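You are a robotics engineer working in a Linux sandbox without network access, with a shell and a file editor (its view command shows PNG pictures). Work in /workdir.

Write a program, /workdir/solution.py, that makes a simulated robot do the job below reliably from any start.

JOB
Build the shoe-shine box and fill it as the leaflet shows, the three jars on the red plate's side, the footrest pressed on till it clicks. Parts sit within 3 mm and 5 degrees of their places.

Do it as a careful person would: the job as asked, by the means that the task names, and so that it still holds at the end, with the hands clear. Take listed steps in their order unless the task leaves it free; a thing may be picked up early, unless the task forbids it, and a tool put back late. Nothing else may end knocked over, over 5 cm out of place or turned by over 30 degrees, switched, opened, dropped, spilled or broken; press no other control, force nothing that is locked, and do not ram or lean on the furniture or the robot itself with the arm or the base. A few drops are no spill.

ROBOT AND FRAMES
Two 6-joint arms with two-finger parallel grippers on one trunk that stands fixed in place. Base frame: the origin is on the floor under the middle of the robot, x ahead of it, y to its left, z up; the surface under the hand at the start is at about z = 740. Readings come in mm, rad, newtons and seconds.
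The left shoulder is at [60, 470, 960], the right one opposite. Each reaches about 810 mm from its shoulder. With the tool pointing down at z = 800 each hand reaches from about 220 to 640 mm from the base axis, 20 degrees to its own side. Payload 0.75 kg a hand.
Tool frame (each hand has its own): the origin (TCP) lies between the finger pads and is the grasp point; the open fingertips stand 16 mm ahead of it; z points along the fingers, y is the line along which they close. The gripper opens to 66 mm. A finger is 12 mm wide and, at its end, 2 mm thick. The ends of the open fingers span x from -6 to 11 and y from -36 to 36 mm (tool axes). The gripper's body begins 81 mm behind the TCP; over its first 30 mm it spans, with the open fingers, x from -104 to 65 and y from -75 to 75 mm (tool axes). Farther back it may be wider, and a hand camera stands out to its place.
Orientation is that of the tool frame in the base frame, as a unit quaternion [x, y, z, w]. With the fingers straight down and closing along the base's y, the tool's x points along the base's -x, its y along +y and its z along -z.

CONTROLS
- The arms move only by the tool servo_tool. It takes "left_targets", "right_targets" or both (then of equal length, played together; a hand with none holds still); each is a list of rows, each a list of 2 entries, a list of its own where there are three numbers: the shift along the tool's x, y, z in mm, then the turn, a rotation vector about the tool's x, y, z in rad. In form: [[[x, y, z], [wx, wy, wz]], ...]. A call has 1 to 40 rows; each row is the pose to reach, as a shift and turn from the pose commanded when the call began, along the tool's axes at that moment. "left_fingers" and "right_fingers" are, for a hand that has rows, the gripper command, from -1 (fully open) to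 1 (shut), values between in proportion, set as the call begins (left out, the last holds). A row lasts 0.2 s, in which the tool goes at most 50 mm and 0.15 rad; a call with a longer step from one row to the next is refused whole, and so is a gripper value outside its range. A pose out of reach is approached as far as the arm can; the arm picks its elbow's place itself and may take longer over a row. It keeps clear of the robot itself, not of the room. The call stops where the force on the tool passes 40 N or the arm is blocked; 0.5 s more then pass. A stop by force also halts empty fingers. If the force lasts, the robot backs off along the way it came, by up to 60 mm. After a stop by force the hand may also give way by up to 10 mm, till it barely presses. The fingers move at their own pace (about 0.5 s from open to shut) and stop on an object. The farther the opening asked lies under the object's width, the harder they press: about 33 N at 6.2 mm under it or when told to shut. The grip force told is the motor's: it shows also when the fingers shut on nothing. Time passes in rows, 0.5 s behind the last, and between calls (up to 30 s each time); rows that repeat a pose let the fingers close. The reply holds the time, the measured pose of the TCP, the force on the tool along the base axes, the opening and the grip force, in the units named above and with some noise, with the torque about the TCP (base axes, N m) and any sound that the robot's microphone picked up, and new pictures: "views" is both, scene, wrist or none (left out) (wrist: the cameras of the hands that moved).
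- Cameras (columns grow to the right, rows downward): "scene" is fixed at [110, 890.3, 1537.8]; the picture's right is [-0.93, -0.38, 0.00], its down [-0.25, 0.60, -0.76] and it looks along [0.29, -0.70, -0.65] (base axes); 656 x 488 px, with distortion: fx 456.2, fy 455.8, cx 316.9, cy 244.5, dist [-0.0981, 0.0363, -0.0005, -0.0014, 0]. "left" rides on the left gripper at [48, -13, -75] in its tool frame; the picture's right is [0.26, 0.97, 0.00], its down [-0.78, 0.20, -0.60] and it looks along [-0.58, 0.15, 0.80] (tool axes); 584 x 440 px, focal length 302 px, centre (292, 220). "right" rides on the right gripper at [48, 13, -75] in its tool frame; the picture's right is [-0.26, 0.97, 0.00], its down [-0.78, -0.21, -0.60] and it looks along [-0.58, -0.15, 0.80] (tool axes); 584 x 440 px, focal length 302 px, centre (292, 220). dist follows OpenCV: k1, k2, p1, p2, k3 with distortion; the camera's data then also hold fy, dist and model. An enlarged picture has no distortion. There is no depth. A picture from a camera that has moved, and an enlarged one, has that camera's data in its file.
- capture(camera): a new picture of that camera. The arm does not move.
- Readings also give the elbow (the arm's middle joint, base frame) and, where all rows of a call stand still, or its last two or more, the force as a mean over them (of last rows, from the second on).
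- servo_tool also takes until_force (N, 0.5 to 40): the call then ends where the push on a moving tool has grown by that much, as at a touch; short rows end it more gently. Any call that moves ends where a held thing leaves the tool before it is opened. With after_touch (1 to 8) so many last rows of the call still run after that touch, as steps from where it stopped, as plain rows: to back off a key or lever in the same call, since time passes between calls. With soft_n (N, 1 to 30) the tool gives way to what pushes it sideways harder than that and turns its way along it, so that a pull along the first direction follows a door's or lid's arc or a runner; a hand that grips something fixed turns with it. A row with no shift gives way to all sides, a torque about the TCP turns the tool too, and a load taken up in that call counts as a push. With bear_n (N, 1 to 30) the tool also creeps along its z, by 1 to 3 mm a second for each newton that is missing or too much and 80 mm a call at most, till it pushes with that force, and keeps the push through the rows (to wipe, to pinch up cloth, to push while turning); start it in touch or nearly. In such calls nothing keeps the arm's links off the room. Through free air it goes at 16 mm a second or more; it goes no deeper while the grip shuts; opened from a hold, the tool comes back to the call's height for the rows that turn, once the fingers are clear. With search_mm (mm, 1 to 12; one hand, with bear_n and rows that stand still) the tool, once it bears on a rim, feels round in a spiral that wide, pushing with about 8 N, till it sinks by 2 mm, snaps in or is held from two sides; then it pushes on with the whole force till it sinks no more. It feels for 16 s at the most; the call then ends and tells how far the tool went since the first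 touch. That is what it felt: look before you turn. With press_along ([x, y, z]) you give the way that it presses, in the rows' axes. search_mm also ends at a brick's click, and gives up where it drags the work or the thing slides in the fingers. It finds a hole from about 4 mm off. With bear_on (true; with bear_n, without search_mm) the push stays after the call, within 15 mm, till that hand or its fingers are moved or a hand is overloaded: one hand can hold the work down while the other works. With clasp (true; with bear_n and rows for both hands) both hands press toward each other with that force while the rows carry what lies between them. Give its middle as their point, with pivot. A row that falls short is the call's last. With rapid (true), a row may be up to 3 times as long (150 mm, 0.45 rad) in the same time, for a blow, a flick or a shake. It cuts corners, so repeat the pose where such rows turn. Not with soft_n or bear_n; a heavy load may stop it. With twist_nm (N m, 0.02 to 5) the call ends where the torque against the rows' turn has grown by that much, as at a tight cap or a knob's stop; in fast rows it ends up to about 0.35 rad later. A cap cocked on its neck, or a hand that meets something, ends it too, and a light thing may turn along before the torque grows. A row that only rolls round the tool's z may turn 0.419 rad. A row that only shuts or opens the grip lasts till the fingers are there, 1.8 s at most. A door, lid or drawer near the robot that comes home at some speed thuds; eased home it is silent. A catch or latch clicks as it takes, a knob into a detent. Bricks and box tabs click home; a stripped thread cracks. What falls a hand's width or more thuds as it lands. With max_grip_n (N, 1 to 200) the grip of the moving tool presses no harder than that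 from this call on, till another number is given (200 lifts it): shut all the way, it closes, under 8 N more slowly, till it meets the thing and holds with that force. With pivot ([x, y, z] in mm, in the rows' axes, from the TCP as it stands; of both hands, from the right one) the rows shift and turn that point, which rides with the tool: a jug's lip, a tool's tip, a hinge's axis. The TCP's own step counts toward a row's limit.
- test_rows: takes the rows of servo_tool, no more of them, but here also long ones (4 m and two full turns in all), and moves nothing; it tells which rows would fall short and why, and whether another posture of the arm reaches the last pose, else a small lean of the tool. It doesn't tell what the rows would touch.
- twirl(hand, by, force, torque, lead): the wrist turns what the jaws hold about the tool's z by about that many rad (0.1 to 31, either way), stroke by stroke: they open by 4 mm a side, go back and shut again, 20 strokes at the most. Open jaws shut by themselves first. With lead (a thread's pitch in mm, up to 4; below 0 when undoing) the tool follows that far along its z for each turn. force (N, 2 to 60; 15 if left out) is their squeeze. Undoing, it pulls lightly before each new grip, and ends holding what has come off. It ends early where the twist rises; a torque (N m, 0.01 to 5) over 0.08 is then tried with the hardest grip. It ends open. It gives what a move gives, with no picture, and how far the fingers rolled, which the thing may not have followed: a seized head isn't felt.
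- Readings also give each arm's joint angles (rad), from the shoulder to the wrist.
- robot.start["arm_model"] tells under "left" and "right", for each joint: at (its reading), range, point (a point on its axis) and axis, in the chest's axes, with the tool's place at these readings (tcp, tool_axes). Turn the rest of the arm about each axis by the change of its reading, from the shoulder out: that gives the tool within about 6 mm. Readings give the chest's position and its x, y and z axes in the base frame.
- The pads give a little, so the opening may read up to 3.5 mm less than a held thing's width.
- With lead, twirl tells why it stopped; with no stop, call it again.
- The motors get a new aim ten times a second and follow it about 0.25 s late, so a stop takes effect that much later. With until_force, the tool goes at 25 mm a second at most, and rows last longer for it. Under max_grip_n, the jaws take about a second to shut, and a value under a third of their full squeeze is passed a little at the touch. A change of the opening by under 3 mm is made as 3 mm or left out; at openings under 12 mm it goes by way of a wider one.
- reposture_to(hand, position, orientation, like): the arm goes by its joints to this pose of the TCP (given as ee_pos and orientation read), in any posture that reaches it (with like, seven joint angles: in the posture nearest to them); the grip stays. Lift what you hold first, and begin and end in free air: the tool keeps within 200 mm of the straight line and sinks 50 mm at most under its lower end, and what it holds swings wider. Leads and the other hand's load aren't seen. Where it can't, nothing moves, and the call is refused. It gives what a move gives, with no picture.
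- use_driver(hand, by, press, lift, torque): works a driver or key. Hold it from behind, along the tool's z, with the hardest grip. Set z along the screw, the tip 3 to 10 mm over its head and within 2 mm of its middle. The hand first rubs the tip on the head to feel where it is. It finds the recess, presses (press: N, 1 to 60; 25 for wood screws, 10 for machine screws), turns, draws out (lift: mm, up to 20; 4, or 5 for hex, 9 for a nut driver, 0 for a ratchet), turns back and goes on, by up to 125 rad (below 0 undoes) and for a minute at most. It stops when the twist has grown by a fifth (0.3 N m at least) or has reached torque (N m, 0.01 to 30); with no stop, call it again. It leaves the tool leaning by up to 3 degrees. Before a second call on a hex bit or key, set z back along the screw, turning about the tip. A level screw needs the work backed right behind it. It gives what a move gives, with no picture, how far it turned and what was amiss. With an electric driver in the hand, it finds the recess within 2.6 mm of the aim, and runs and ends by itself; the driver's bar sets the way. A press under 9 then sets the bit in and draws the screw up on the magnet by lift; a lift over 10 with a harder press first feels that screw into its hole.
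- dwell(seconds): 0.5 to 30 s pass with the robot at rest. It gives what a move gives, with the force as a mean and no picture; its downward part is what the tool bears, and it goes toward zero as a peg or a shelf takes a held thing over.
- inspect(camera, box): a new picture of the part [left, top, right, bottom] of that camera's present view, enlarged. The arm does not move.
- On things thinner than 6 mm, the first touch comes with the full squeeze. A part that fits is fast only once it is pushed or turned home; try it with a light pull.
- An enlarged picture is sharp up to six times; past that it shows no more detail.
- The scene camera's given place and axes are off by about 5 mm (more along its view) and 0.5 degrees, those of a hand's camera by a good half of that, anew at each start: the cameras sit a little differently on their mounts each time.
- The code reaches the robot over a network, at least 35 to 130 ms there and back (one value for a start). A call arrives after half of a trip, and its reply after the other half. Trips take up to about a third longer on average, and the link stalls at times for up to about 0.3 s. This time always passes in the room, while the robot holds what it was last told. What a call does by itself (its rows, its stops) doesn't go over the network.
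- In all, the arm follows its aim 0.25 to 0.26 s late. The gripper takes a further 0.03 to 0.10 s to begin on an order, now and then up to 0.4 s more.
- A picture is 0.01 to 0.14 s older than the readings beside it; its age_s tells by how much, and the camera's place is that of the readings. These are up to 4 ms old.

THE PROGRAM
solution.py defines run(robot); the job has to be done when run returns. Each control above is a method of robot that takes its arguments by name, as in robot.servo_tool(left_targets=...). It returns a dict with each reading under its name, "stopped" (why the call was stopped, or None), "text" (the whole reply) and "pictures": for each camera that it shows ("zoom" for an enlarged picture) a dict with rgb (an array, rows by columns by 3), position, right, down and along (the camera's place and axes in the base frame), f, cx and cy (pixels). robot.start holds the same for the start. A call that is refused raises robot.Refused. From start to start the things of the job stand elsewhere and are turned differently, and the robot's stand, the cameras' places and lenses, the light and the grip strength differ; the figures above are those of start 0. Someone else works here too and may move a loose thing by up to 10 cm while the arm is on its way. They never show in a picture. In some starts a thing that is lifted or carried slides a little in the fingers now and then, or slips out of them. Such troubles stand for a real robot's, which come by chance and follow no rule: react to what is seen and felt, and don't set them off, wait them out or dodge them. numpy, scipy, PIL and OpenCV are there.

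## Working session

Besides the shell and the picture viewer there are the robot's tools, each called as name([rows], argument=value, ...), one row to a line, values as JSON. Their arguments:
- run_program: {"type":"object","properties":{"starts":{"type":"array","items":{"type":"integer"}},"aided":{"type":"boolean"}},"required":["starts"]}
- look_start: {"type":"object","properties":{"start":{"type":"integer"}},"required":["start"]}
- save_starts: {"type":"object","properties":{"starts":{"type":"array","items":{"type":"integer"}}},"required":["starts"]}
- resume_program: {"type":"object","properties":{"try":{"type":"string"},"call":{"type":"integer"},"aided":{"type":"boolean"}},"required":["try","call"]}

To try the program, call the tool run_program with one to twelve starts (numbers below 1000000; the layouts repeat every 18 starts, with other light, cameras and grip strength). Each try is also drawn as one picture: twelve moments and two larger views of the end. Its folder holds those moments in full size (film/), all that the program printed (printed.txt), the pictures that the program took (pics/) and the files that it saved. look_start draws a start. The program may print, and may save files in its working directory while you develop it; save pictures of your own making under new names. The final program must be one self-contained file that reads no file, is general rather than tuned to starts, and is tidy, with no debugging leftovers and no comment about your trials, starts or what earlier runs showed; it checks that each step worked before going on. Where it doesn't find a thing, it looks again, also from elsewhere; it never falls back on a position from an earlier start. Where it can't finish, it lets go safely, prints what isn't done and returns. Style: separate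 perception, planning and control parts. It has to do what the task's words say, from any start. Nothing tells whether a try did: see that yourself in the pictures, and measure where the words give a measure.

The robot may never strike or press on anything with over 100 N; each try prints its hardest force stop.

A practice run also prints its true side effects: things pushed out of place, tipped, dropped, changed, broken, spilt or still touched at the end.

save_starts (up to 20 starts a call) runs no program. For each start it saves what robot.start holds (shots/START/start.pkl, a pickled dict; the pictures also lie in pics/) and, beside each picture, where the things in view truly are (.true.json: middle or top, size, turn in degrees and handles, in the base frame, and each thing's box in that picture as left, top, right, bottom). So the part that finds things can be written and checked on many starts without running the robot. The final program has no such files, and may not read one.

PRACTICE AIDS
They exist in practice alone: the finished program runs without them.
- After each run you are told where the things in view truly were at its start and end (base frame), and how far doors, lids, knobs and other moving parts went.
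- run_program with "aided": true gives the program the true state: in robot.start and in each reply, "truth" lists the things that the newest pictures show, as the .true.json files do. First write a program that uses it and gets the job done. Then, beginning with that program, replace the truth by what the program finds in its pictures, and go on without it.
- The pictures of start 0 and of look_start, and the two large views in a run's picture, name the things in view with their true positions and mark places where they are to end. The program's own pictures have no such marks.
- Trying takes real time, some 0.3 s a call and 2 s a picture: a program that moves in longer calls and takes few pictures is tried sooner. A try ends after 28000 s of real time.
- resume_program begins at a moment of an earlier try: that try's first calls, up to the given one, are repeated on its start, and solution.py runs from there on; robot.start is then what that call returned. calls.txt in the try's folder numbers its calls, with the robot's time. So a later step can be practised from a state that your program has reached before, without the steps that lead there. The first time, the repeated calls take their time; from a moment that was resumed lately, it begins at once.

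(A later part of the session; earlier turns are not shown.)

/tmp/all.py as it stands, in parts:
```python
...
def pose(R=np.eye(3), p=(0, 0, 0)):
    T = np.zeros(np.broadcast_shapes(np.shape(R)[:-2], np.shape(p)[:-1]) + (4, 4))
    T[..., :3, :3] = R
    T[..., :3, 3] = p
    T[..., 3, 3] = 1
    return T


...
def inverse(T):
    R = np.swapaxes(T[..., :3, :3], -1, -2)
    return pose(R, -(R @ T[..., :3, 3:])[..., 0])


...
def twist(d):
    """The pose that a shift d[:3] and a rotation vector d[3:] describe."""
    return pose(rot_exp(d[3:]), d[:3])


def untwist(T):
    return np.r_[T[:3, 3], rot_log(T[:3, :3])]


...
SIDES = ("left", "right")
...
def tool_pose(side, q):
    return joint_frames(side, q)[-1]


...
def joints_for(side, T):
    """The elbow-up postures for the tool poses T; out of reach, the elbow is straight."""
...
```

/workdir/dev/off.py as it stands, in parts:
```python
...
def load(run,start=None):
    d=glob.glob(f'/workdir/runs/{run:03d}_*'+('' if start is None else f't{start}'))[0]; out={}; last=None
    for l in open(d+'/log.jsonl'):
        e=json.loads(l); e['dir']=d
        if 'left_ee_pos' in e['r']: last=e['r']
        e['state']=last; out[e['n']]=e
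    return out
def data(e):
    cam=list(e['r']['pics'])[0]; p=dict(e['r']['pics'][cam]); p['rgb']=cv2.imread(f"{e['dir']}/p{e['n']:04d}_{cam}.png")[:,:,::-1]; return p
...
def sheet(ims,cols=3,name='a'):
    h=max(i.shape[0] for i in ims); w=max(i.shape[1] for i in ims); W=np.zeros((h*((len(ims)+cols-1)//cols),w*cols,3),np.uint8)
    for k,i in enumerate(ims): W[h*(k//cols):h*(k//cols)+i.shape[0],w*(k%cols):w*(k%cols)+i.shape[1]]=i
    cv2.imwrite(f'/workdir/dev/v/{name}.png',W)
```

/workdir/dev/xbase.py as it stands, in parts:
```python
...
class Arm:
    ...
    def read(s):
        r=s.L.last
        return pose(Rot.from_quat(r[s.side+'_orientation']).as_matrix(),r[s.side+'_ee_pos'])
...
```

```bash
cd /workdir && cat src/j_control.py dev/rec.py dev/off.py dev/x1.py dev/t1.py dev/build.sh
```

```text
# ======================================================================================
# Control: the arms
# ======================================================================================

class Arm:
    """One arm, steered by its joints so that their sag and friction can be allowed for."""

    STEP, TURN = 45.0, 0.14
    SCATTER = vec(0.8, 2.0, 1.5, 0.8, 0.8, 0.8) * 1e-3

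    def __init__(self, rig, side):
        self.rig, self.side = rig, side
        self.tool = Linkage(side)
        self.camera = Camera(CAMERA_MOUNT[side], self.tool)
        self.fingers = {sign: Body(FINGER[sign], parent=self.tool) for sign in (-1, 1)}
        self.links = {1: Body(UPPER_LINK), 2: Body(LOWER_LINK)}
        self.bodies = [*self.fingers.values(), Body(PALM, parent=self.tool), *self.links.values()]
        rig.belief.add(self.tool, Linkage.SPREAD)
        rig.belief.add(self.camera, spread(2.3, 2.3, 2.3, 0.18, 0.18, 0.18))
        self.aim, self.heading = None, np.ones(6)
        self.trim = {1: np.zeros(6), -1: np.zeros(6)}
        self.gap, self.force, self.held = FULL_GAP, np.zeros(3), None

    @property
    def q(self):
        return self.tool.q

    def note(self, reply):
        side = self.side
        q = np.delete(reply[side + "_joint angles"], 2)
        T = pose(Rotation.from_quat(reply[side + "_orientation"]).as_matrix(), reply[side + "_ee_pos"])
        weight = 1 / vec(0.12, 0.12, 0.12, 1e-3, 1e-3, 1e-3)
        J = adjoint(inverse(T)) @ joint_motions(side, q) * weight[:, None]
        miss = untwist(inverse(tool_pose(side, q)) @ T) * weight
        self.tool.note(q + np.linalg.solve(J.T @ J + np.eye(6) / 4e-4 ** 2, J.T @ miss), self.rig.belief)
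        self.gap, self.force = reply[side + "_finger_gap"], vec(*reply[side + "_ft_force"])
        for sign, finger in self.fingers.items():
            finger.T = shift(y=sign * self.gap / 2)
        frames = joint_frames(side, self.q + self.tool.offsets(self.q))
        for k, link in self.links.items():
            link.T = frames[k]

    def lag(self, q, heading):
        """How far each joint's aim has to lead it while it moves that way."""
        load = weight_torques(q)[1]
        middle = vec(0, -3.8 - 3 * load, -6.5, 0, -0.9, 0)
        half = vec(2.5, 10.8 + 1.3 * load, 6.5, 2.6, 3.4, 2.0)
        return 1e-3 * (middle + heading * half) + np.where(heading > 0, self.trim[1], self.trim[-1])

    def take_over(self):
        """Sets the robot's aim anew, after it has dropped the last one."""
        self.aim = self.q + self.lag(self.q, self.heading) * 0.5
        T = tool_pose(self.side, self.aim)
        try:
            self.rig.call("reposture_to", hand=self.side, position=T[:3, 3].tolist(),
                          orientation=Rotation.from_matrix(T[:3, :3]).as_quat().tolist(),
                          like=np.insert(self.aim, 2, 0).tolist())
        except self.rig.robot.Refused:
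            self.aim = self.q.copy()

    def send(self, aims, hold=1, **options):
        """Plays joint aims as rows; tells whether the arm went through all of them."""
        rows, last = [], self.aim
        for aim in aims:
            step = untwist(inverse(tool_pose(self.side, last)) @ tool_pose(self.side, aim))
            count = int(1.1 * max(norm(step[:3]) / self.STEP, norm(step[3:]) / self.TURN)) + 1
            rows += list(np.linspace(last, aim, count + 1)[1:])
            last = aim
        rows += [last] * hold
        for first in range(0, len(rows), 40):
            batch = np.array(rows[first:first + 40])
            steps = [untwist(T) for T in inverse(tool_pose(self.side, self.aim)) @ tool_pose(self.side, batch)]
            options[self.side + "_targets"] = [[d[:3].tolist(), d[3:].tolist()] for d in steps]
            reply = self.rig.call("servo_tool", **options)
            self.aim = batch[-1]
            if reply["stopped"] or any("out of reach" in key for key in reply):
                self.take_over()
                return False
        return True

    def follow(self, path, free=True, hold=1, **options):
        """Moves through postures. After a `free` move, one that touched nothing, it learns the lags."""
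        if self.aim is None:
            self.take_over()
        start, aims = self.q, []
        turning, aim = start.copy(), self.aim.copy()
        for q in path:
            moves = (q - turning) * self.heading
            self.heading = np.where(moves < -3e-4, -self.heading, self.heading)
            active = np.abs(moves) > 3e-4
            turning = np.where(active, q, turning)
            aim = np.where(active, q + self.lag(q, self.heading), aim)
            aims.append(aim)
        if not self.send(aims, hold, **options):
            return False
        if free:
            miss = self.aim - self.q - self.lag(self.q, self.heading)
            gain = np.where(np.abs(self.q - start) > 1.5e-3, 0.5, 0.0)
            for way, trim in self.trim.items():
                trim += miss * gain * np.where(self.heading == way, 1.0, 0.3)
        return True

    def settle(self, goal, points, tolerance, tries=8):
        """Nudges the tool until `points` (tool frame) are where they would be at the pose `goal`."""
        for attempt in range(tries + 1):
            wanted, present = apply(goal, points), apply(self.tool.T, points)
            miss = np.r_[((wanted - present) * (1, 1, 0.4)).ravel() / np.sqrt(len(points)),
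                         20 * rot_log(goal[:3, :3] @ self.tool.T[:3, :3].T)]
            if norm(miss) < tolerance or attempt == tries:
                break
            motions = self.tool.motions()[:, :6]
            J = np.vstack([(motions[:3] + np.cross(motions[3:].T, p).T) * vec(1, 1, 0.4)[:, None]
                           / np.sqrt(len(points)) for p in present] + [20 * motions[3:]])
            step = self._best_nudge(J, miss)
            if not step.any():
                break
            onward = step * self.heading > 0
            self.heading = np.where(step == 0, self.heading, np.sign(step))
            aim = np.where(onward, self.aim + step, self.q + step + self.lag(self.q, self.heading))
            if not self.send([np.where(step == 0, self.aim, aim)], hold=0):
                break
        return norm(miss)

    def _best_nudge(self, J, miss):
        """The joint steps that leave the least miss, counting the scatter that each one brings."""
        best, least = np.zeros(6), miss @ miss
        for used in itertools.product((False, True), repeat=6):
            used, step = np.array(used), np.zeros(6)
            step[used] = np.linalg.solve(J[:, used].T @ J[:, used] + 400 * np.eye(used.sum()), J[:, used].T @ miss)
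            scatter = self.SCATTER * used * np.where(step * self.heading > 0, 1.0, 1.5) * norm(J, 0)
            left = norm(miss - J @ step) ** 2 + 0.3 * scatter @ scatter
            if left < least:
                best, least = step, left
        return best


class Rig:
    """The robot: its two arms and their cameras."""

    def __init__(self, robot):
        self.robot, self.belief = robot, Belief()
        self.arms = [Arm(self, side) for side in SIDES]
        self.note(robot.start)

    def note(self, reply):
        if "left_ee_pos" in reply:
            for arm in self.arms:
                arm.note(reply)

    def call(self, control, **arguments):
        reply = getattr(self.robot, control)(**arguments)
        self.note(reply)
        return reply

    def other(self, arm):
        return self.arms[arm is self.arms[0]]

    def picture(self, arm, box=None):
        """A picture from a hand's camera, or an enlarged one of the part `box` of its view."""
        if box is None:
            return Picture(self.call("capture", camera=arm.side)["pictures"][arm.side], arm.camera)
        return Picture(self.call("inspect", camera=arm.side, box=box)["pictures"]["zoom"], arm.camera)


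# ---- dev only: records calls and pictures
import json, time, pickle, os, sys, traceback
class Recorder:
    def __init__(s, robot, first=0):
        s.r = robot; s.n = first; s.f = open('log.jsonl', 'w'); s.start = robot.start; s.Refused = robot.Refused; s.extra = {}
        s.rec('start', {}, robot.start)
    def rec(s, name, kw, r):
        d = {k: v for k, v in r.items() if k not in ('pictures', 'arm_model', 'text')}
        for c, p in r.get('pictures', {}).items():
            cv2.imwrite(f'p{s.n:04d}_{c}.png', p['rgb'][:, :, ::-1], [cv2.IMWRITE_PNG_COMPRESSION, 3])
        d['pics'] = {c: {k: v for k, v in p.items() if k != 'rgb'} for c, p in r.get('pictures', {}).items()}
        s.f.write(json.dumps(dict(n=s.n, call=name, kw=kw, r=d), default=lambda o: o.tolist()) + '\n'); s.f.flush()
    def __getattr__(s, name):
        if name.startswith('__'): raise AttributeError(name)
        def f(**kw):
            r = getattr(s.r, name)(**kw); s.n += 1; s.rec(name, kw, r); return r
        return f
_send = Arm.send
def _logged_send(self, aims, hold=1, **o):
    q0, a0 = self.q.copy(), self.aim.copy(); ok = _send(self, aims, hold, **o)
    with open('aims.jsonl', 'a') as f: f.write(json.dumps(dict(n=self.rig.robot.n, side=self.side, q0=q0.tolist(), a0=a0.tolist(), q=self.q.tolist(), a=self.aim.tolist(), h=self.heading.tolist(), ok=ok, rows=len(aims))) + '\n')
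    return ok
Arm.send = _logged_send
# offline helpers on top of the real code
import glob,json,pickle,sys,time
exec(compile(''.join(open(f).read() for f in sorted(glob.glob('/workdir/src/*.py'))),'/tmp/all.py','exec'))
open('/tmp/all.py','w').write(''.join(open(f).read() for f in sorted(glob.glob('/workdir/src/*.py'))))
np.set_printoptions(suppress=True,linewidth=200,precision=2)
def load(run,start=None):
    d=glob.glob(f'/workdir/runs/{run:03d}_*'+('' if start is None else f't{start}'))[0]; out={}; last=None
    for l in open(d+'/log.jsonl'):
        e=json.loads(l); e['dir']=d
        if 'left_ee_pos' in e['r']: last=e['r']
        e['state']=last; out[e['n']]=e
    return out
def data(e):
    cam=list(e['r']['pics'])[0]; p=dict(e['r']['pics'][cam]); p['rgb']=cv2.imread(f"{e['dir']}/p{e['n']:04d}_{cam}.png")[:,:,::-1]; return p
def draw(pic,bodies,blockers,k=1,text='',gain=1.3):
    im=(255*(pic.smooth.clip(0,255)/255.)**(1/gain)).astype(np.uint8)[:,:,::-1].copy()
    if k!=1: im=cv2.resize(im,None,fx=k,fy=k,interpolation=cv2.INTER_CUBIC)
    for b in bodies:
        E=Edges(pic,b,b.world(),blockers)
        if not len(E): continue
        o,c=E.nearest(2)
        for u,t,a,w in zip(E.pixels,E.along,o,c):
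            p,q=[tuple((((u+s*1.2*t+.5)*k-.5)*16).round().astype(int)) for s in(-1,1)]
            cv2.line(im,p,q,(0,255,255) if abs(a)<1 and w>.3 else (255,0,255),1,cv2.LINE_8,4)
    cv2.putText(im,text,(3,14),0,0.5,(255,255,255)); return im
def sheet(ims,cols=3,name='a'):
    h=max(i.shape[0] for i in ims); w=max(i.shape[1] for i in ims); W=np.zeros((h*((len(ims)+cols-1)//cols),w*cols,3),np.uint8)
    for k,i in enumerate(ims): W[h*(k//cols):h*(k//cols)+i.shape[0],w*(k%cols):w*(k%cols)+i.shape[1]]=i
    cv2.imwrite(f'/workdir/dev/v/{name}.png',W)
SURVEY={'left':[(400,100,960,-25,0),(470,180,950,-50,10),(330,200,950,0,-10),(400,380,980,0,5),(430,520,980,-20,0),(450,300,960,50,0),(330,200,980,5,35)],
'right':[(400,-60,960,30,0),(330,-250,960,0,-10),(480,-200,970,20,10),(480,-400,970,0,10),(600,-300,970,25,15),(560,-120,960,50,20),(520,-450,970,70,0),(420,-300,970,-50,10)]}
def jmove(arm,T):
    q=joints_for(arm.side,T); assert joint_room(q)>0,(T[:3,3],q)
    return arm.follow(np.linspace(arm.q,q,3)[1:])
def run(robot):
    rig=Rig(Recorder(robot)); L,R=rig.arms
    park=lambda a: jmove(a,pose(tool_turn(0,0),(330,-HANDED[a.side]*450,1030)))
    park(R)
    for a in rig.arms:
        for x,y,z,h,l in SURVEY[a.side]:
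            jmove(a,pose(tool_turn(h*RAD,l*RAD),(x,y,z))); rig.picture(a)
        park(a)
    rng=np.random.default_rng(int(abs(robot.start['left_ee_pos'][0])*10)); out=[]
    for k in range(6):
        a=rig.arms[k%2]
        while True:
            T=pose(tool_turn(rng.choice([0,HANDED[a.side]*90])*RAD,rng.uniform(0,45)*RAD),(rng.uniform(400,580),-HANDED[a.side]*rng.uniform(100,200),905))
            if joint_room(joints_for(a.side,T))>.05 and joint_room(joints_for(a.side,shift(z=40)@T))>.02: break
        jmove(a,shift(z=40)@T); a.follow(joints_for(a.side,shift(z=np.array([25,10,0.]))@T))
        P=apply(inverse(T),[T[:3,3]-(0,0,45)]); e0=apply(a.tool.T,P)[0]-apply(T,P)[0]; n=rig.robot.n
        m=a.settle(T,P,0.25); out.append((e0.round(1).tolist(),round(float(m),2),rig.robot.n-n))
        q=joints_for(a.side,shift(z=-4)@a.tool.T); p=apply(a.tool.T,P)[0]; a.follow([q]); out[-1]+=((apply(a.tool.T,P)[0]-p).round(1).tolist(),)
        park(a)
    print(out)
exec(open('/workdir/dev/off.py').read())
L=load(6); B=Belief(); A={}
floor=Body(FLOOR,upright(455,80,760,-np.pi/2)); B.add(floor,spread(5,5,.01,.01,.01,1))
for s in SIDES:
    l=Linkage(s); B.add(l,l.SPREAD); c=Camera(CAMERA_MOUNT[s],l); B.add(c,spread(2.3,2.3,2.3,.18,.18,.18))
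    A[s]=l,c,[Body(FINGER[g],shift(0,33*g),l) for g in(-1,1)]
ims=[];seen=set()
for n,e in L.items():
    if e['call']!='capture' or e['kw']['camera']=='scene': continue
    s=e['kw']['camera']; l,c,F=A[s]; r=e['state']; q=np.delete(r[s+'_joint angles'],2)
    kept=np.exp(-norm(q-l.q)/1.0); k=np.ones(24); k[l.REST]=kept; sd=np.zeros(24); sd[l.REST]=l.REST_SPREAD*np.sqrt(1-kept**2); B.fade(l,k,sd); l.errors*=k
    l.note(q,pose(Rotation.from_quat(r[s+'_orientation']).as_matrix(),r[s+'_ee_pos']))
    p=Picture(data(e),c); t=time.time()
    if s not in seen:
        c.grey=table_tint([p]); seen.add(s)
        for f in F:
            m=Match(f,[p],B.doubt(f,c),[]); B.update(f,c,inverse(c.world())@m.T,m.information); print('finger',m.support,m.count,m.strain)
    D=B.doubt(floor,c); m=Match(floor,[p],D,F); d=untwist(inverse(floor.world())@m.T)
    print(n,s,'sup %.2f n %d strain %.1f'%(m.support,m.count,m.strain),d[:3],d[3:]/RAD,np.sqrt(np.diag(D))[:3],'%.2fs'%(time.time()-t))
    if m.support>.4: B.update(floor,c,inverse(c.world())@m.T,m.information)
    ims.append(draw(p,[floor],F,.7,str(n)))
for s in SIDES:
    l,c,F=A[s]; print(s,l.errors[:6]/RAD,l.errors[6:12]*1000,l.errors[18:21],l.errors[21:]/RAD,c.T[:3,3]); sd=np.sqrt(np.diag(B.P)[B.slots[l]]); print(sd[:6]/RAD,sd[6:12]*1000,sd[18:21],sd[21:]/RAD)
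sheet(ims[:3]+ims[16:19],3)
#!/bin/bash
# build.sh [dev files...]: solution.py = src/*.py + the dev files
cd /workdir; cat src/*.py "$@" > solution.py; python3 -m py_compile solution.py
```

```bash
cd /workdir && cat > dev/j5.py <<'E'
exec(open('/workdir/dev/off.py').read())
out=pickle.load(open('runs/014_start100/out.pkl','rb'))
import itertools as it
for k,side in enumerate(SIDES):
  print(side)
  for tag,g in it.groupby([o for o in out if o[0]!='x'],key=lambda o:o[0]):
    g=list(g); A=np.array([o[2][k][0] for o in g]); Q=np.array([o[2][k][1] for o in g]); t=np.array([o[1] for o in g])
    D=np.array([untwist(inverse(tool_pose(side,q))@tool_pose(side,a)) for a,q in zip(A,Q)])
    lag=(A-Q)*1e3
    print(tag,'dt %.2f'%np.diff(t).mean(),'mean',lag.mean(0).round(1),'sd',lag.std(0).round(1),'step sd',np.diff(lag,axis=0).std(0).round(1))
    if tag in 'abcg' and k==0:
        for j in (0,1,2,4): print('   j%d'%j,' '.join('%5.1f'%x for x in lag[:,j]))
E
python3 dev/j5.py
```

```text
left
a dt 0.83 mean [  0.   -1.5 -13.7   2.9   0.8   1.2] sd [2.4 1.4 2.7 2.5 3.7 3.7] step sd [1.6 1.5 2.1 1.7 3.3 3.4]
   j0   5.4   4.9   3.8   4.6   2.9   0.7   0.7   0.9  -1.0  -3.0  -2.1  -1.2  -0.2   0.9   1.8  -2.1  -1.0  -0.1   0.9   1.9  -2.7  -2.2  -0.8   0.4   0.5  -0.2  -2.2  -0.8  -2.5  -2.3  -4.6
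   j1  -0.7  -4.9  -4.2  -3.1  -3.7  -2.7  -1.7  -1.1   0.2  -0.6   0.6  -0.8  -2.5  -1.3  -0.8  -0.2  -0.5   0.3   1.2  -3.2  -2.0  -1.4  -2.1  -1.6  -0.7  -0.2  -2.5  -2.2  -1.3  -1.6  -0.7
   j2 -16.8 -12.7 -13.2 -14.3 -14.5 -15.8 -17.1 -17.1 -18.5 -16.2 -17.4 -15.4 -12.0 -12.9 -13.2 -15.0 -15.8 -16.4 -17.7 -11.1 -12.1 -12.4  -9.9 -11.0 -12.6 -12.9  -8.6  -8.5 -10.7 -11.4 -11.3
   j4   2.6   2.6   4.7   6.8   5.1   7.2   3.6   5.2   7.1  -0.3   1.7   3.6  -3.3  -1.1   0.6   0.3   1.4   3.0   4.9  -1.6  -1.5   0.2  -5.5  -3.5  -0.7   1.0  -6.2  -4.4  -0.8  -4.3  -3.7
b dt 0.85 mean [ -1.2  -0.2 -10.7   2.8  -4.2   0.3] sd [1.9 1.8 1.9 2.2 2.8 3.5] step sd [1.1 1.6 1.8 2.9 3.1 3.5]
   j0  -0.2  -0.2  -0.8  -0.1   0.8   2.0   2.0   0.3   0.9   0.0  -0.9  -0.1  -1.7  -3.0  -2.3  -1.4  -0.7  -2.4  -1.0  -1.3  -0.9   0.0  -0.3   0.4  -2.3  -4.5  -3.7  -4.1  -3.7  -5.4  -4.1
   j1  -1.1  -0.1  -0.5  -0.2   1.4  -2.5  -1.7  -0.9  -0.3  -0.2   0.9   1.9   2.4  -2.0  -1.0  -0.2  -3.8  -2.9  -1.7  -2.9  -1.5  -0.7   0.4   1.5   2.4   1.9   2.8   3.2   0.9  -1.4  -0.4
   j2 -11.9 -12.8 -12.6 -13.0 -14.4  -8.4  -8.6  -9.7  -9.8  -9.2  -9.4 -10.6 -11.9 -11.5 -12.9 -13.1  -7.3  -8.0  -9.3  -6.8  -8.2  -9.0 -10.3 -11.2 -10.8 -10.7 -11.9 -12.3 -13.2 -11.5 -12.1
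   j4  -0.0   0.4  -4.3  -2.4   1.1  -6.7  -4.9  -4.6  -2.9  -7.5  -6.1  -4.0  -1.5  -3.2  -2.3  -0.4  -5.7  -3.9  -1.7  -8.5  -6.6  -4.8  -5.8  -5.4 -10.5  -9.0  -6.8  -5.3  -2.3  -2.7  -2.0
c dt 0.82 mean [-3.5 -1.  -8.   0.9 -5.5 -1.7] sd [2.6 1.5 1.3 1.7 1.8 3.7] step sd [1.1 0.6 0.5 1.3 1.2 2.2]
   j0   2.6   2.2   0.3  -2.3  -2.2  -1.9  -1.5  -1.3  -1.0  -0.8  -0.6  -3.8  -3.8  -3.6  -6.4  -5.7  -5.6  -5.5  -5.0  -4.6  -4.4  -4.1  -3.9  -3.7  -3.5  -3.4  -5.3  -5.1  -8.0  -7.9  -7.7
   j1   1.0   1.2   1.4   1.3   1.6   0.5  -0.8  -1.0  -0.7  -0.4  -0.2   0.0   0.3   0.5  -0.5  -2.6  -3.3  -3.0  -3.4  -3.0  -2.8  -2.5  -2.3  -2.1  -1.9  -1.7  -1.5  -1.3  -1.0  -0.8  -0.6
   j2 -10.3  -9.3  -9.4  -9.9  -9.5  -8.2  -7.9  -6.9  -6.9  -6.9  -7.1  -6.9  -7.2  -7.4  -6.6  -7.0  -6.7  -6.8  -6.3  -6.6  -6.8  -7.2  -7.6  -7.9  -8.4  -8.7  -8.8  -9.1  -9.6 -10.0 -10.1
   j4  -4.5  -4.6  -3.9  -3.4  -4.3  -4.2  -8.4  -8.2  -7.5  -7.1  -6.5  -5.8  -5.2  -4.6  -5.0  -7.8  -8.5  -7.9  -7.9  -7.4  -6.7  -6.2  -5.7  -5.2  -4.7  -4.1  -3.5  -2.9  -2.6  -2.1  -5.3
d dt 0.84 mean [ -3.5   3.2 -14.9   0.7  -2.8  -2.6] sd [2.1 2.2 2.7 2.1 3.6 3.2] step sd [2.3 2.3 3.4 2.8 4.6 5. ]
e dt 2.02 mean [ -7.    4.7 -12.9   2.   -6.4  -6.2] sd [1.9 1.7 1.5 2.6 1.9 3.7] step sd [1.4 1.7 1.2 3.  2.8 3.7]
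f dt 2.01 mean [ -8.    4.6 -10.4   0.8  -6.   -6.3] sd [3.  1.7 2.7 1.4 0.8 4. ] step sd [1.  0.6 0.8 0.7 0.9 2. ]
g dt 1.42 mean [-7.3 -0.2 -8.5 -3.3 -4.7 -4.2] sd [0.9 1.6 2.6 0.1 1.1 0.5] step sd [0.2 0.3 0.5 0.1 0.5 0.2]
   j0  -5.9  -6.0  -6.2  -6.4  -6.5  -6.5  -6.5  -6.6  -6.8  -6.8  -6.8  -7.8  -7.8  -8.2  -8.1  -8.1  -8.2  -8.3  -8.3  -8.4  -8.4
   j1   2.3   2.0   2.0   1.8   1.4   1.2   0.8   0.7   0.7  -0.3  -0.4  -0.9  -0.9  -1.0  -1.0  -1.0  -2.1  -2.2  -2.3  -2.5  -2.6
   j2 -15.2 -13.7 -12.2 -11.6 -10.3  -9.7  -8.6  -8.4  -8.2  -7.8  -7.6  -6.6  -6.6  -6.9  -6.9  -6.9  -6.4  -6.0  -6.0  -6.0  -6.1
   j4  -2.8  -3.0  -3.1  -3.1  -4.6  -4.3  -4.6  -4.5  -4.4  -4.5  -4.4  -4.9  -4.9  -5.0  -4.9  -4.9  -5.0  -6.4  -6.4  -6.5  -6.5
right
a dt 0.83 mean [  1.   -2.3 -10.    2.6  -1.4   3.2] sd [1.1 1.3 3.1 1.9 2.7 2.7] step sd [0.9 1.1 1.4 2.1 2.4 3.1]
b dt 0.85 mean [-1.6 -1.4 -7.4  2.4 -5.8 -0.2] sd [1.6 1.3 2.  1.5 2.5 2.5] step sd [1.2 1.2 1.4 1.8 1.9 3.1]
c dt 0.82 mean [-4.2 -2.1 -5.6  1.5 -7.1 -1.5] sd [0.6 2.  2.  2.  2.  2.4] step sd [0.5 1.1 1.3 1.4 1.4 1.9]
d dt 0.84 mean [ -5.4   1.2 -12.    1.7  -2.8  -5.1] sd [1.5 1.9 2.7 2.3 2.9 3.1] step sd [1.4 2.2 3.7 2.9 3.8 4.2]
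e dt 2.02 mean [ -6.4   1.  -10.4   1.4  -4.5  -5.5] sd [1.8 1.5 3.5 2.7 4.1 3.5] step sd [1.3 1.3 2.2 3.4 3.3 3.2]
f dt 2.01 mean [ -9.3   2.1 -10.2   2.8  -5.9 -10.8] sd [1.4 2.2 3.3 2.1 2.4 3.2] step sd [0.9 1.  1.4 1.9 1.6 2. ]
g dt 1.42 mean [-7.8  2.5 -9.  -2.  -8.7 -4.7] sd [0.6 1.2 0.9 1.2 0.3 0.1] step sd [0.2 0.3 0.3 0.9 0.2 0.1]
```

```bash
cd /workdir && cat dev/j4.py; cat > dev/j6.py <<'E'
exec(open('/workdir/dev/off.py').read())
L=load(14)
out=pickle.load(open('runs/014_start100/out.pkl','rb')); tags={o[1]:o[0] for o in out}
def P(r,s): return pose(Rotation.from_quat(r[s+'_orientation']).as_matrix(),r[s+'_ee_pos'])
e=L[20]; print(e['kw']); print({k:v for k,v in e['r'].items() if 'left' in k or k in('t','stopped')})
for side in SIDES:
  for hyp in ('plain','round.1/.001','round.01/.0001','round.1','measured axes','meas shift only'):
    C=None; res={}; prev=None
    for n,e in L.items():
        kw=e['kw']
        if e['call']=='reposture_to' and kw['hand']==side: C=pose(Rotation.from_quat(kw['orientation']).as_matrix(),kw['position'])
        if e['call']=='servo_tool' and side+'_targets' in kw:
            d=np.ravel(kw[side+'_targets'][-1])
            if hyp=='round.1/.001': d=np.r_[d[:3].round(1),d[3:].round(3)]
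            if hyp=='round.1': d=np.r_[d[:3].round(1),d[3:]]
            if hyp=='round.01/.0001': d=np.r_[d[:3].round(2),d[3:].round(4)]
            if hyp.startswith('meas'):
                M=C[:3,:3].T@P(prev,side)[:3,:3]; d=np.r_[M@d[:3],M@d[3:] if hyp=='measured axes' else d[3:]]
            C=C@twist(d); tag=tags.get(e['r']['t'])
            if tag and tag!='x': res.setdefault(tag,[]).append((joints_for(side,C)-joints_for(side,P(e['r'],side)))*1e3)
        prev=e['state']
    print(side,hyp); 
    for t in 'acdf': print('   ',t,np.mean(res[t],0).round(1))
E
python3 dev/j6.py
```

```text
exec(open('/workdir/dev/off.py').read())
rows=[]
for f in sorted(glob.glob('runs/013_*/aims.jsonl')):
  T={e['n']:e['r'].get('t') for e in map(json.loads,open(f.replace('aims','log')))}
  for l in open(f):
    d=json.loads(l); q0,a0,q,a,h=[np.array(d[k]) for k in('q0','a0','q','a','h')]
    g=weight_torques(q); lag=1e-3*(vec(0,-3.8-3*g[1],-6.5,0,-.9,0)+h*vec(2.5,10.8+1.3*g[1],6.5,2.4,3.4,2.5))
    W=tool_pose(d['side'],q); x=adjoint(inverse(pose(p=W[:3,3])))@joint_motions(d['side'],q)@(a-q-lag); x[3:]*=1000
    rows.append((f,d['side'],d['n'],T[d['n']],x,np.abs(q-q0).max()>.06,(np.abs(q-q0)>.015).all()))
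for f in (rows[0][0],rows[200][0]):
  for r in rows:
    if r[0]==f and r[1]=='right' and r[2]<76: print(r[2],r[3],'B' if r[5] else ' ',r[4].round(1))
P=[(a[4],b[4]) for a,b in zip(rows,rows[1:]) if a[0]==b[0] and a[1]==b[1] and a[6] and b[6]]
A,B=map(np.array,zip(*P)); print(len(A),[round(np.corrcoef(A[:,j],B[:,j])[0,1],2) for j in range(6)])
for lo,hi in((0,15),(15,35),(35,70),(70,110)): print(lo,np.std([r[4] for r in rows if r[6] and lo<=r[2]<hi],axis=0))
{'left_targets': [[[0.28365644624636843, -0.6856961486858495, -0.057425953127221874], [0.0011570969990219236, 0.0022109605591113073, -0.0018050914279259935]]], 'right_targets': [[[0.28365644624636843, 0.6856961486858495, -0.057425953127221874], [-0.0011570969990219236, 0.0022109605591113073, 0.0018050914279259935]]]}
{'stopped': None, 't': 20.6, 'left_ee_pos': [413.8, 322.9, 1015.3], 'left_orientation': [-0.01, 0.994, -0.006, 0.111], 'left_ft_force': [-3.5, 2.2, -1.1], 'left_wrist_torque': [0.11, 0.04, 0.01], 'left_finger_gap': 66.0, 'left_grasp_force': 0.0, 'left_joint angles': [0.438, -0.042, 0.0, 1.787, -0.093, 1.194, 0.483], 'left_elbow': [102.1, 450.0, 1262.0], "left joints allow a turn about the tool's z of": [3.491, -2.443]}
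left plain
    a [ -0.3  -0.2 -15.2   3.3   2.    0.1]
    c [-3.7  0.1 -9.3  1.5 -4.6 -2.1]
    d [ -3.9   4.7 -16.7   1.3  -1.3  -3.8]
    f [ -8.6   6.3 -12.7   1.8  -3.9  -7.8]
left round.1/.001
    a [  2.9  -2.4 -14.1  -1.3   2.2   7.6]
    c [ 10.7  -3.4 -11.6 -17.5   5.5  24.7]
    d [ 11.6   6.8 -24.3 -16.6  16.2  16.5]
    f [ 13.6   8.  -22.2 -25.3  23.1  19.3]
left round.01/.0001
    a [ -0.3  -0.1 -15.4   3.3   2.2   0.1]
    c [-3.7 -0.  -9.2  1.3 -4.8 -1.7]
    d [ -3.7   4.2 -15.8   0.7  -2.6  -2.6]
    f [ -8.2   5.5 -11.7   0.9  -5.3  -5.9]
left round.1
    a [  0.8  -1.8 -15.2   3.1   3.7   1.2]
    c [  2.   -4.6 -10.6   0.3   2.    3.2]
    d [  3.2  -0.3 -16.    0.    3.2   3.5]
    f [  1.   -1.6 -10.1  -0.3   2.4   1.7]
left measured axes
    a [  0.3  -1.  -22.4   3.9  10.6  -2.8]
    c [ -1.1   0.8 -20.5  -1.9   8.1   0.4]
    d [  0.2   6.6 -30.2  -5.3  14.2   4.1]
    f [ -2.7   8.8 -29.5  -8.   16.9   2.8]
left meas shift only
    a [  0.6  -1.3 -21.9   3.3   9.9   0.3]
    c [ -2.9  -0.4 -19.    1.7   5.6  -2.4]
    d [ -3.1   4.3 -27.2   1.3   9.6  -3.4]
    f [ -7.7   5.3 -25.2   2.2   9.7  -8.5]
right plain
    a [  0.9  -0.9 -11.6   2.9  -0.3   2. ]
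    c [-4.4 -0.9 -7.   1.9 -6.1 -3.1]
    d [ -5.7   2.6 -13.6   2.3  -1.6  -6.5]
    f [ -9.4   2.9 -11.1   3.3  -5.6 -11.3]
right round.1/.001
    a [  3.8  -3.4 -10.2  -0.9  -0.5   8.9]
    c [  9.7  -4.7  -9.  -16.3   3.6  23.1]
    d [  9.5   4.4 -21.  -14.9  15.6  13.2]
    f [ 12.5   4.3 -20.5 -23.   21.   15.3]
right round.01/.0001
    a [  0.9  -0.7 -11.8   3.    0.    2.2]
    c [-4.3 -0.9 -6.9  1.7 -6.3 -2.6]
    d [ -5.5   2.1 -12.9   1.7  -2.8  -5.2]
    f [ -9.    2.3 -10.2   2.3  -7.   -9.2]
right round.1
    a [  2.   -2.5 -11.7   2.7   1.5   3.1]
    c [ 1.4 -5.6 -8.3  0.7  0.6  2.3]
    d [  1.4  -2.4 -13.    1.    3.1   0.8]
    f [ 0.3 -5.  -8.6  1.2  0.9 -1.7]
right measured axes
    a [ 0.6 -4.8 -8.5  3.8  0.6  0.6]
    c [-2.5 -2.9 -8.8 -1.6 -0.1  1.3]
    d [ -2.2   1.8 -17.6  -4.6   5.9   3.9]
    f [ -3.4   3.6 -19.9  -8.4   8.2   4.9]
right meas shift only
    a [ 1.  -4.8 -8.4  2.9  0.5  2.2]
    c [-4.3 -4.1 -7.5  2.  -2.4 -3.4]
    d [ -5.6   0.1 -15.4   2.3   2.6  -6.5]
    f [ -9.3   0.6 -16.4   3.6   2.  -12.1]
```

```bash
cd /workdir && cat > dev/j7.py <<'E'
exec(open('/workdir/dev/off.py').read())
L=load(14)
out=pickle.load(open('runs/014_start100/out.pkl','rb')); tags={o[1]:o[0] for o in out}
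def P(r,s): return pose(Rotation.from_quat(r[s+'_orientation']).as_matrix(),r[s+'_ee_pos'])
Q={o[1]:o[2] for o in out}
for k,side in enumerate(SIDES):
    C=None; res={}; prev=None
    for n,e in L.items():
        kw=e['kw']
        if e['call']=='reposture_to' and kw['hand']==side: C=pose(Rotation.from_quat(kw['orientation']).as_matrix(),kw['position'])
        if e['call']=='servo_tool' and side+'_targets' in kw:
            d=np.ravel(kw[side+'_targets'][-1]); d=np.r_[d[:3].round(1),d[3:].round(4)]
            C=C@twist(d); tag=tags.get(e['r']['t'])
            if tag and tag!='x':
                q=Q[e['r']['t']][k][1]; W=tool_pose(side,q)
                res.setdefault(tag,[]).append(np.r_[(joints_for(side,C)-q)*1e3,C[:3,3]-W[:3,3],q*1e3])
    print(side)
    for t in 'abcdefg': print('   ',t,np.mean(res[t],0)[:9].round(1),np.std(res[t],0)[:9].round(1))
    if k==0:
      for t in 'abd':
        R=np.array(res[t])
        for j in (0,1,2,3,5): print(t,'j%d'%j,' '.join('%5.1f'%x for x in R[:,j]))
E
python3 dev/j7.py
```

```text
left
    a [  1.1  -3.  -13.8   2.8   2.6   2.2   2.1  -2.    5.6] [2.  1.3 2.3 2.5 3.  3.5 0.5 0.4 0.4]
    b [  1.8  -3.6 -12.6   2.5   1.5   2.9   1.8  -2.1   5.5] [1.5 1.8 2.2 2.2 2.6 3.4 0.5 0.5 0.6]
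    c [ 2.3 -5.8 -9.  -0.4  0.7  4.1  1.3 -1.5  5.3] [1.8 1.8 1.8 1.4 1.9 3.  0.3 0.6 0.4]
    d [  3.9  -2.3 -13.5  -1.1   0.5   5.9   2.1  -2.5   5.3] [2.  2.1 2.8 2.  3.3 3.1 0.6 0.5 0.5]
    e [  1.1  -2.3 -10.7  -0.1  -1.6   2.9   2.4  -1.6   4.6] [1.9 2.  1.5 2.6 2.  3.7 0.6 0.6 0.3]
    f [ 2.  -4.  -6.6 -2.3 -1.2  5.3  1.4 -1.   3.9] [2.3 2.  3.5 1.1 1.  3.1 0.6 1.  0.4]
    g [ 4.  -9.8 -2.9 -7.1 -0.9  9.3  0.3 -0.4  4.9] [0.9 1.6 2.6 0.1 1.1 0.5 0.4 0.5 0.4]
a j0   5.4   4.9   4.0   4.9   3.2   1.2   1.2   1.5  -0.3  -2.3  -1.3  -0.3   0.7   1.8   2.8  -1.1   0.2   1.2   2.2   3.3  -1.2  -0.6   0.8   2.1   2.2   1.5  -0.4   1.0  -0.7  -0.5  -2.7
a j1  -0.8  -5.2  -4.6  -3.6  -4.4  -3.4  -2.5  -2.1  -0.9  -1.8  -0.7  -2.2  -4.0  -2.9  -2.5  -2.0  -2.3  -1.6  -0.7  -5.2  -4.0  -3.4  -4.2  -3.8  -2.8  -2.3  -4.5  -4.2  -3.2  -3.5  -2.5
a j2 -16.7 -12.6 -13.0 -14.1 -14.2 -15.5 -16.7 -16.7 -18.1 -15.8 -17.0 -15.0 -11.6 -12.5 -12.8 -14.6 -15.5 -16.2 -17.5 -11.1 -12.1 -12.5 -10.2 -11.3 -13.2 -13.6  -9.6  -9.7 -12.1 -13.0 -13.2
a j3  -3.8  -2.1  -0.9   1.0   1.5   3.3   4.8   3.3   5.1   6.1   4.1   3.1   3.4   1.9   3.9   6.1   2.2  -0.7   1.1   1.0   3.1   3.9   3.6   2.3   1.1   3.1   4.5   3.2   4.0   5.7   8.1
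a j5  10.2  11.2   2.5   4.7   4.8   3.9   0.9   0.7   3.0  -5.1  -2.9  -1.0   1.2   3.0   5.0  -1.9  -1.8   0.5   2.6   4.6   3.6  -0.0   1.7   3.1   5.2   6.9  -2.1   0.1  -0.0   1.9   0.8
b j0   1.8   1.9   1.3   2.1   3.1   4.4   4.4   2.8   3.5   2.7   1.9   2.7   1.2  -0.0   0.7   1.6   2.4   0.8   2.3   2.1   2.5   3.5   3.3   4.0   1.4  -0.8   0.0  -0.4   0.1  -1.7  -0.3
b j1  -3.2  -2.3  -2.8  -2.7  -1.2  -5.1  -4.5  -3.9  -3.3  -3.3  -2.3  -1.4  -1.0  -5.5  -4.6  -3.9  -7.6  -6.7  -5.5  -6.7  -5.4  -4.7  -3.6  -2.5  -1.5  -2.0  -1.0  -0.6  -2.9  -5.2  -4.0
b j2 -13.5 -14.3 -14.1 -14.4 -15.9  -9.8 -10.0 -11.0 -11.1 -10.5 -10.7 -11.9 -13.2 -12.8 -14.3 -14.5  -8.7  -9.5 -10.9  -8.4 -10.0 -10.9 -12.3 -13.3 -13.2 -13.3 -14.7 -15.3 -16.4 -15.0 -15.7
b j3   1.9   4.3   4.3   2.0  -0.8  -1.0   1.4   2.9   3.7   5.6   2.4   4.3   5.9   3.8   2.3   4.3   2.1   2.8   0.6   1.0  -0.3   1.6  -0.0   0.5   2.5   4.8   4.7   6.7  -3.5   3.8   2.1
b j5   3.9   5.9  -2.7  -0.7   1.6   5.6   7.5   6.4   2.4   3.4   5.6   7.6  -1.5  -1.1   0.7   3.0   5.1   6.0   4.0   4.1   6.5   8.6   2.7   5.7   4.8   4.6  -3.2  -3.4  -1.1  -1.6   0.5
d j0   2.5   0.8   1.0   3.3   4.6   3.5   5.9   7.5   4.6   0.0   4.1   3.1   1.5   3.7   5.0   3.4   5.2   5.6   2.8   6.3   6.9
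d j1  -1.5  -4.9  -0.2   1.7   2.0   1.8  -3.0  -0.9  -4.3  -3.5  -3.8  -3.9  -3.5  -4.7  -2.3  -1.9  -3.1  -3.5  -0.4  -2.7  -4.7
d j2  -9.3  -7.8 -13.9 -16.6 -19.5 -16.3 -10.1 -15.4  -9.5 -13.5 -14.7 -13.5 -12.8 -12.6 -15.5 -14.8 -11.9 -13.4 -16.6 -13.6 -11.2
d j3  -0.4  -0.8   2.4  -0.8  -3.0  -1.8  -0.6  -4.7  -3.5   4.1  -0.6   0.8   1.6  -2.3  -3.2  -1.7  -2.7  -1.2  -1.8  -1.3  -1.8
d j5   4.0   1.2   6.3   7.1   7.8   5.1   5.0  12.6   7.9   0.6   8.5   5.7  -0.1   7.8   7.7   2.1   9.6   6.6   2.8   8.6   6.8
right
    a [  2.1  -3.7 -10.3   2.5   0.6   4.3   1.4   2.1   4.8] [1.2 1.7 3.  1.9 2.5 2.8 0.6 0.4 0.6]
    b [ 1.5 -4.7 -9.4  2.1  0.1  2.6  1.4  1.7  4.9] [1.3 1.1 1.5 1.5 1.8 2.4 0.4 0.4 0.4]
    c [ 1.7 -7.  -6.8  0.2 -0.7  4.4  1.   1.2  5. ] [1.4 2.4 2.8 2.3 2.1 3.3 0.6 0.2 0.2]
    d [  2.   -4.2 -10.7  -0.1   0.7   3.5   1.6   1.7   5.1] [1.5 1.9 2.7 2.4 3.  3.1 0.5 0.7 0.4]
    e [ 1.8 -6.  -8.4 -0.8  0.4  3.8  1.2  1.2  5.1] [1.9 1.3 3.5 2.7 3.7 3.6 0.5 0.6 1. ]
    f [ 0.8 -6.5 -6.6 -0.4 -1.   1.   1.2  0.8  4.8] [1.1 2.5 4.2 2.3 3.  2.6 0.6 0.6 0.5]
    g [ 3.5 -7.2 -3.5 -5.8 -4.7  9.   1.2  0.9  4.3] [0.6 1.2 0.9 1.2 0.3 0.1 0.2 0.5 0.2]
```

```bash
cd /workdir
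cat /tmp/tr.py | head -20; python3 - <<'E'
exec(open('/workdir/dev/off.py').read())
L=load(13,109); ims=[]
for n,e in L.items():
    if e['call']=='capture':
        im=cv2.resize(data(e)['rgb'][:,:,::-1],None,fx=.6,fy=.6,interpolation=cv2.INTER_AREA); cv2.putText(im,str(n),(3,14),0,.5,(0,255,255)); ims.append(im)
sheet(ims,4)
t=json.load(open(glob.glob('shots/1/pics/*scene.true.json')[0])); print(str(t)[:900])
E
```

```text
import json,glob,pickle
for s in range(18):
    seen={}
    for c in ['scene','left','right']:
        for t in json.load(open(f'shots/{s}/pics/000_{c}.true.json'))['things']:
            seen[(t['name'],tuple(t['centre']))]=t
    d=pickle.load(open(f'shots/{s}/start.pkl','rb'))
    print('==',s,'cam',d['pictures']['scene']['position'],d['left_ee_pos'],d['right_ee_pos'],d['chest position'])
    for k in sorted(seen):
        t=seen[k]
        print('  ',t['name'],t['centre'],t['size'],t['yaw'],t['tilt'],[x for x in t if x not in('name','centre','size','yaw','tilt','box','foot_top_z')])
{'time_s': 0.0, 'things': [{'name': 'box floor', 'centre': [505.0, 80.0, 750.0], 'size': [290.0, 197.0, 20.0], 'yaw': -90.0, 'tilt': 0, 'foot_top_z': [740.0, 760.0], 'box': [272, 168, 378, 271]}, {'name': 'long green panel', 'centre': [512.0, 484.0, 769.0], 'size': [233.0, 10.0, 46.0], 'yaw': 5.0, 'tilt': 0, 'foot_top_z': [746.0, 792.0], 'box': [264, 104, 276, 111]}, {'name': 'short green panel', 'centre': [519.0, 405.0, 769.0], 'size': [139.0, 10.0, 46.0], 'yaw': 5.0, 'tilt': 0, 'foot_top_z': [746.0, 792.0], 'box': [254, 110, 296, 131]}, {'name': 'slotted divider', 'centre': [526.0, 325.0, 769.0], 'size': [153.0, 6.0, 46.0], 'yaw': 5.0, 'tilt': 0, 'foot_top_z': [746.0, 792.0], 'box': [280, 126, 311, 146]}, {'name': 'brown rail', 'centre': [349.0, 306.0, 746.0], 'size':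 [28.0, 190.0, 12.0], 'yaw': -167.0, 'tilt': 0, 'foot_top_z': [740.0, 752.0], 'box': [207, 147, 223, 160]}, {'name': 'lo
```

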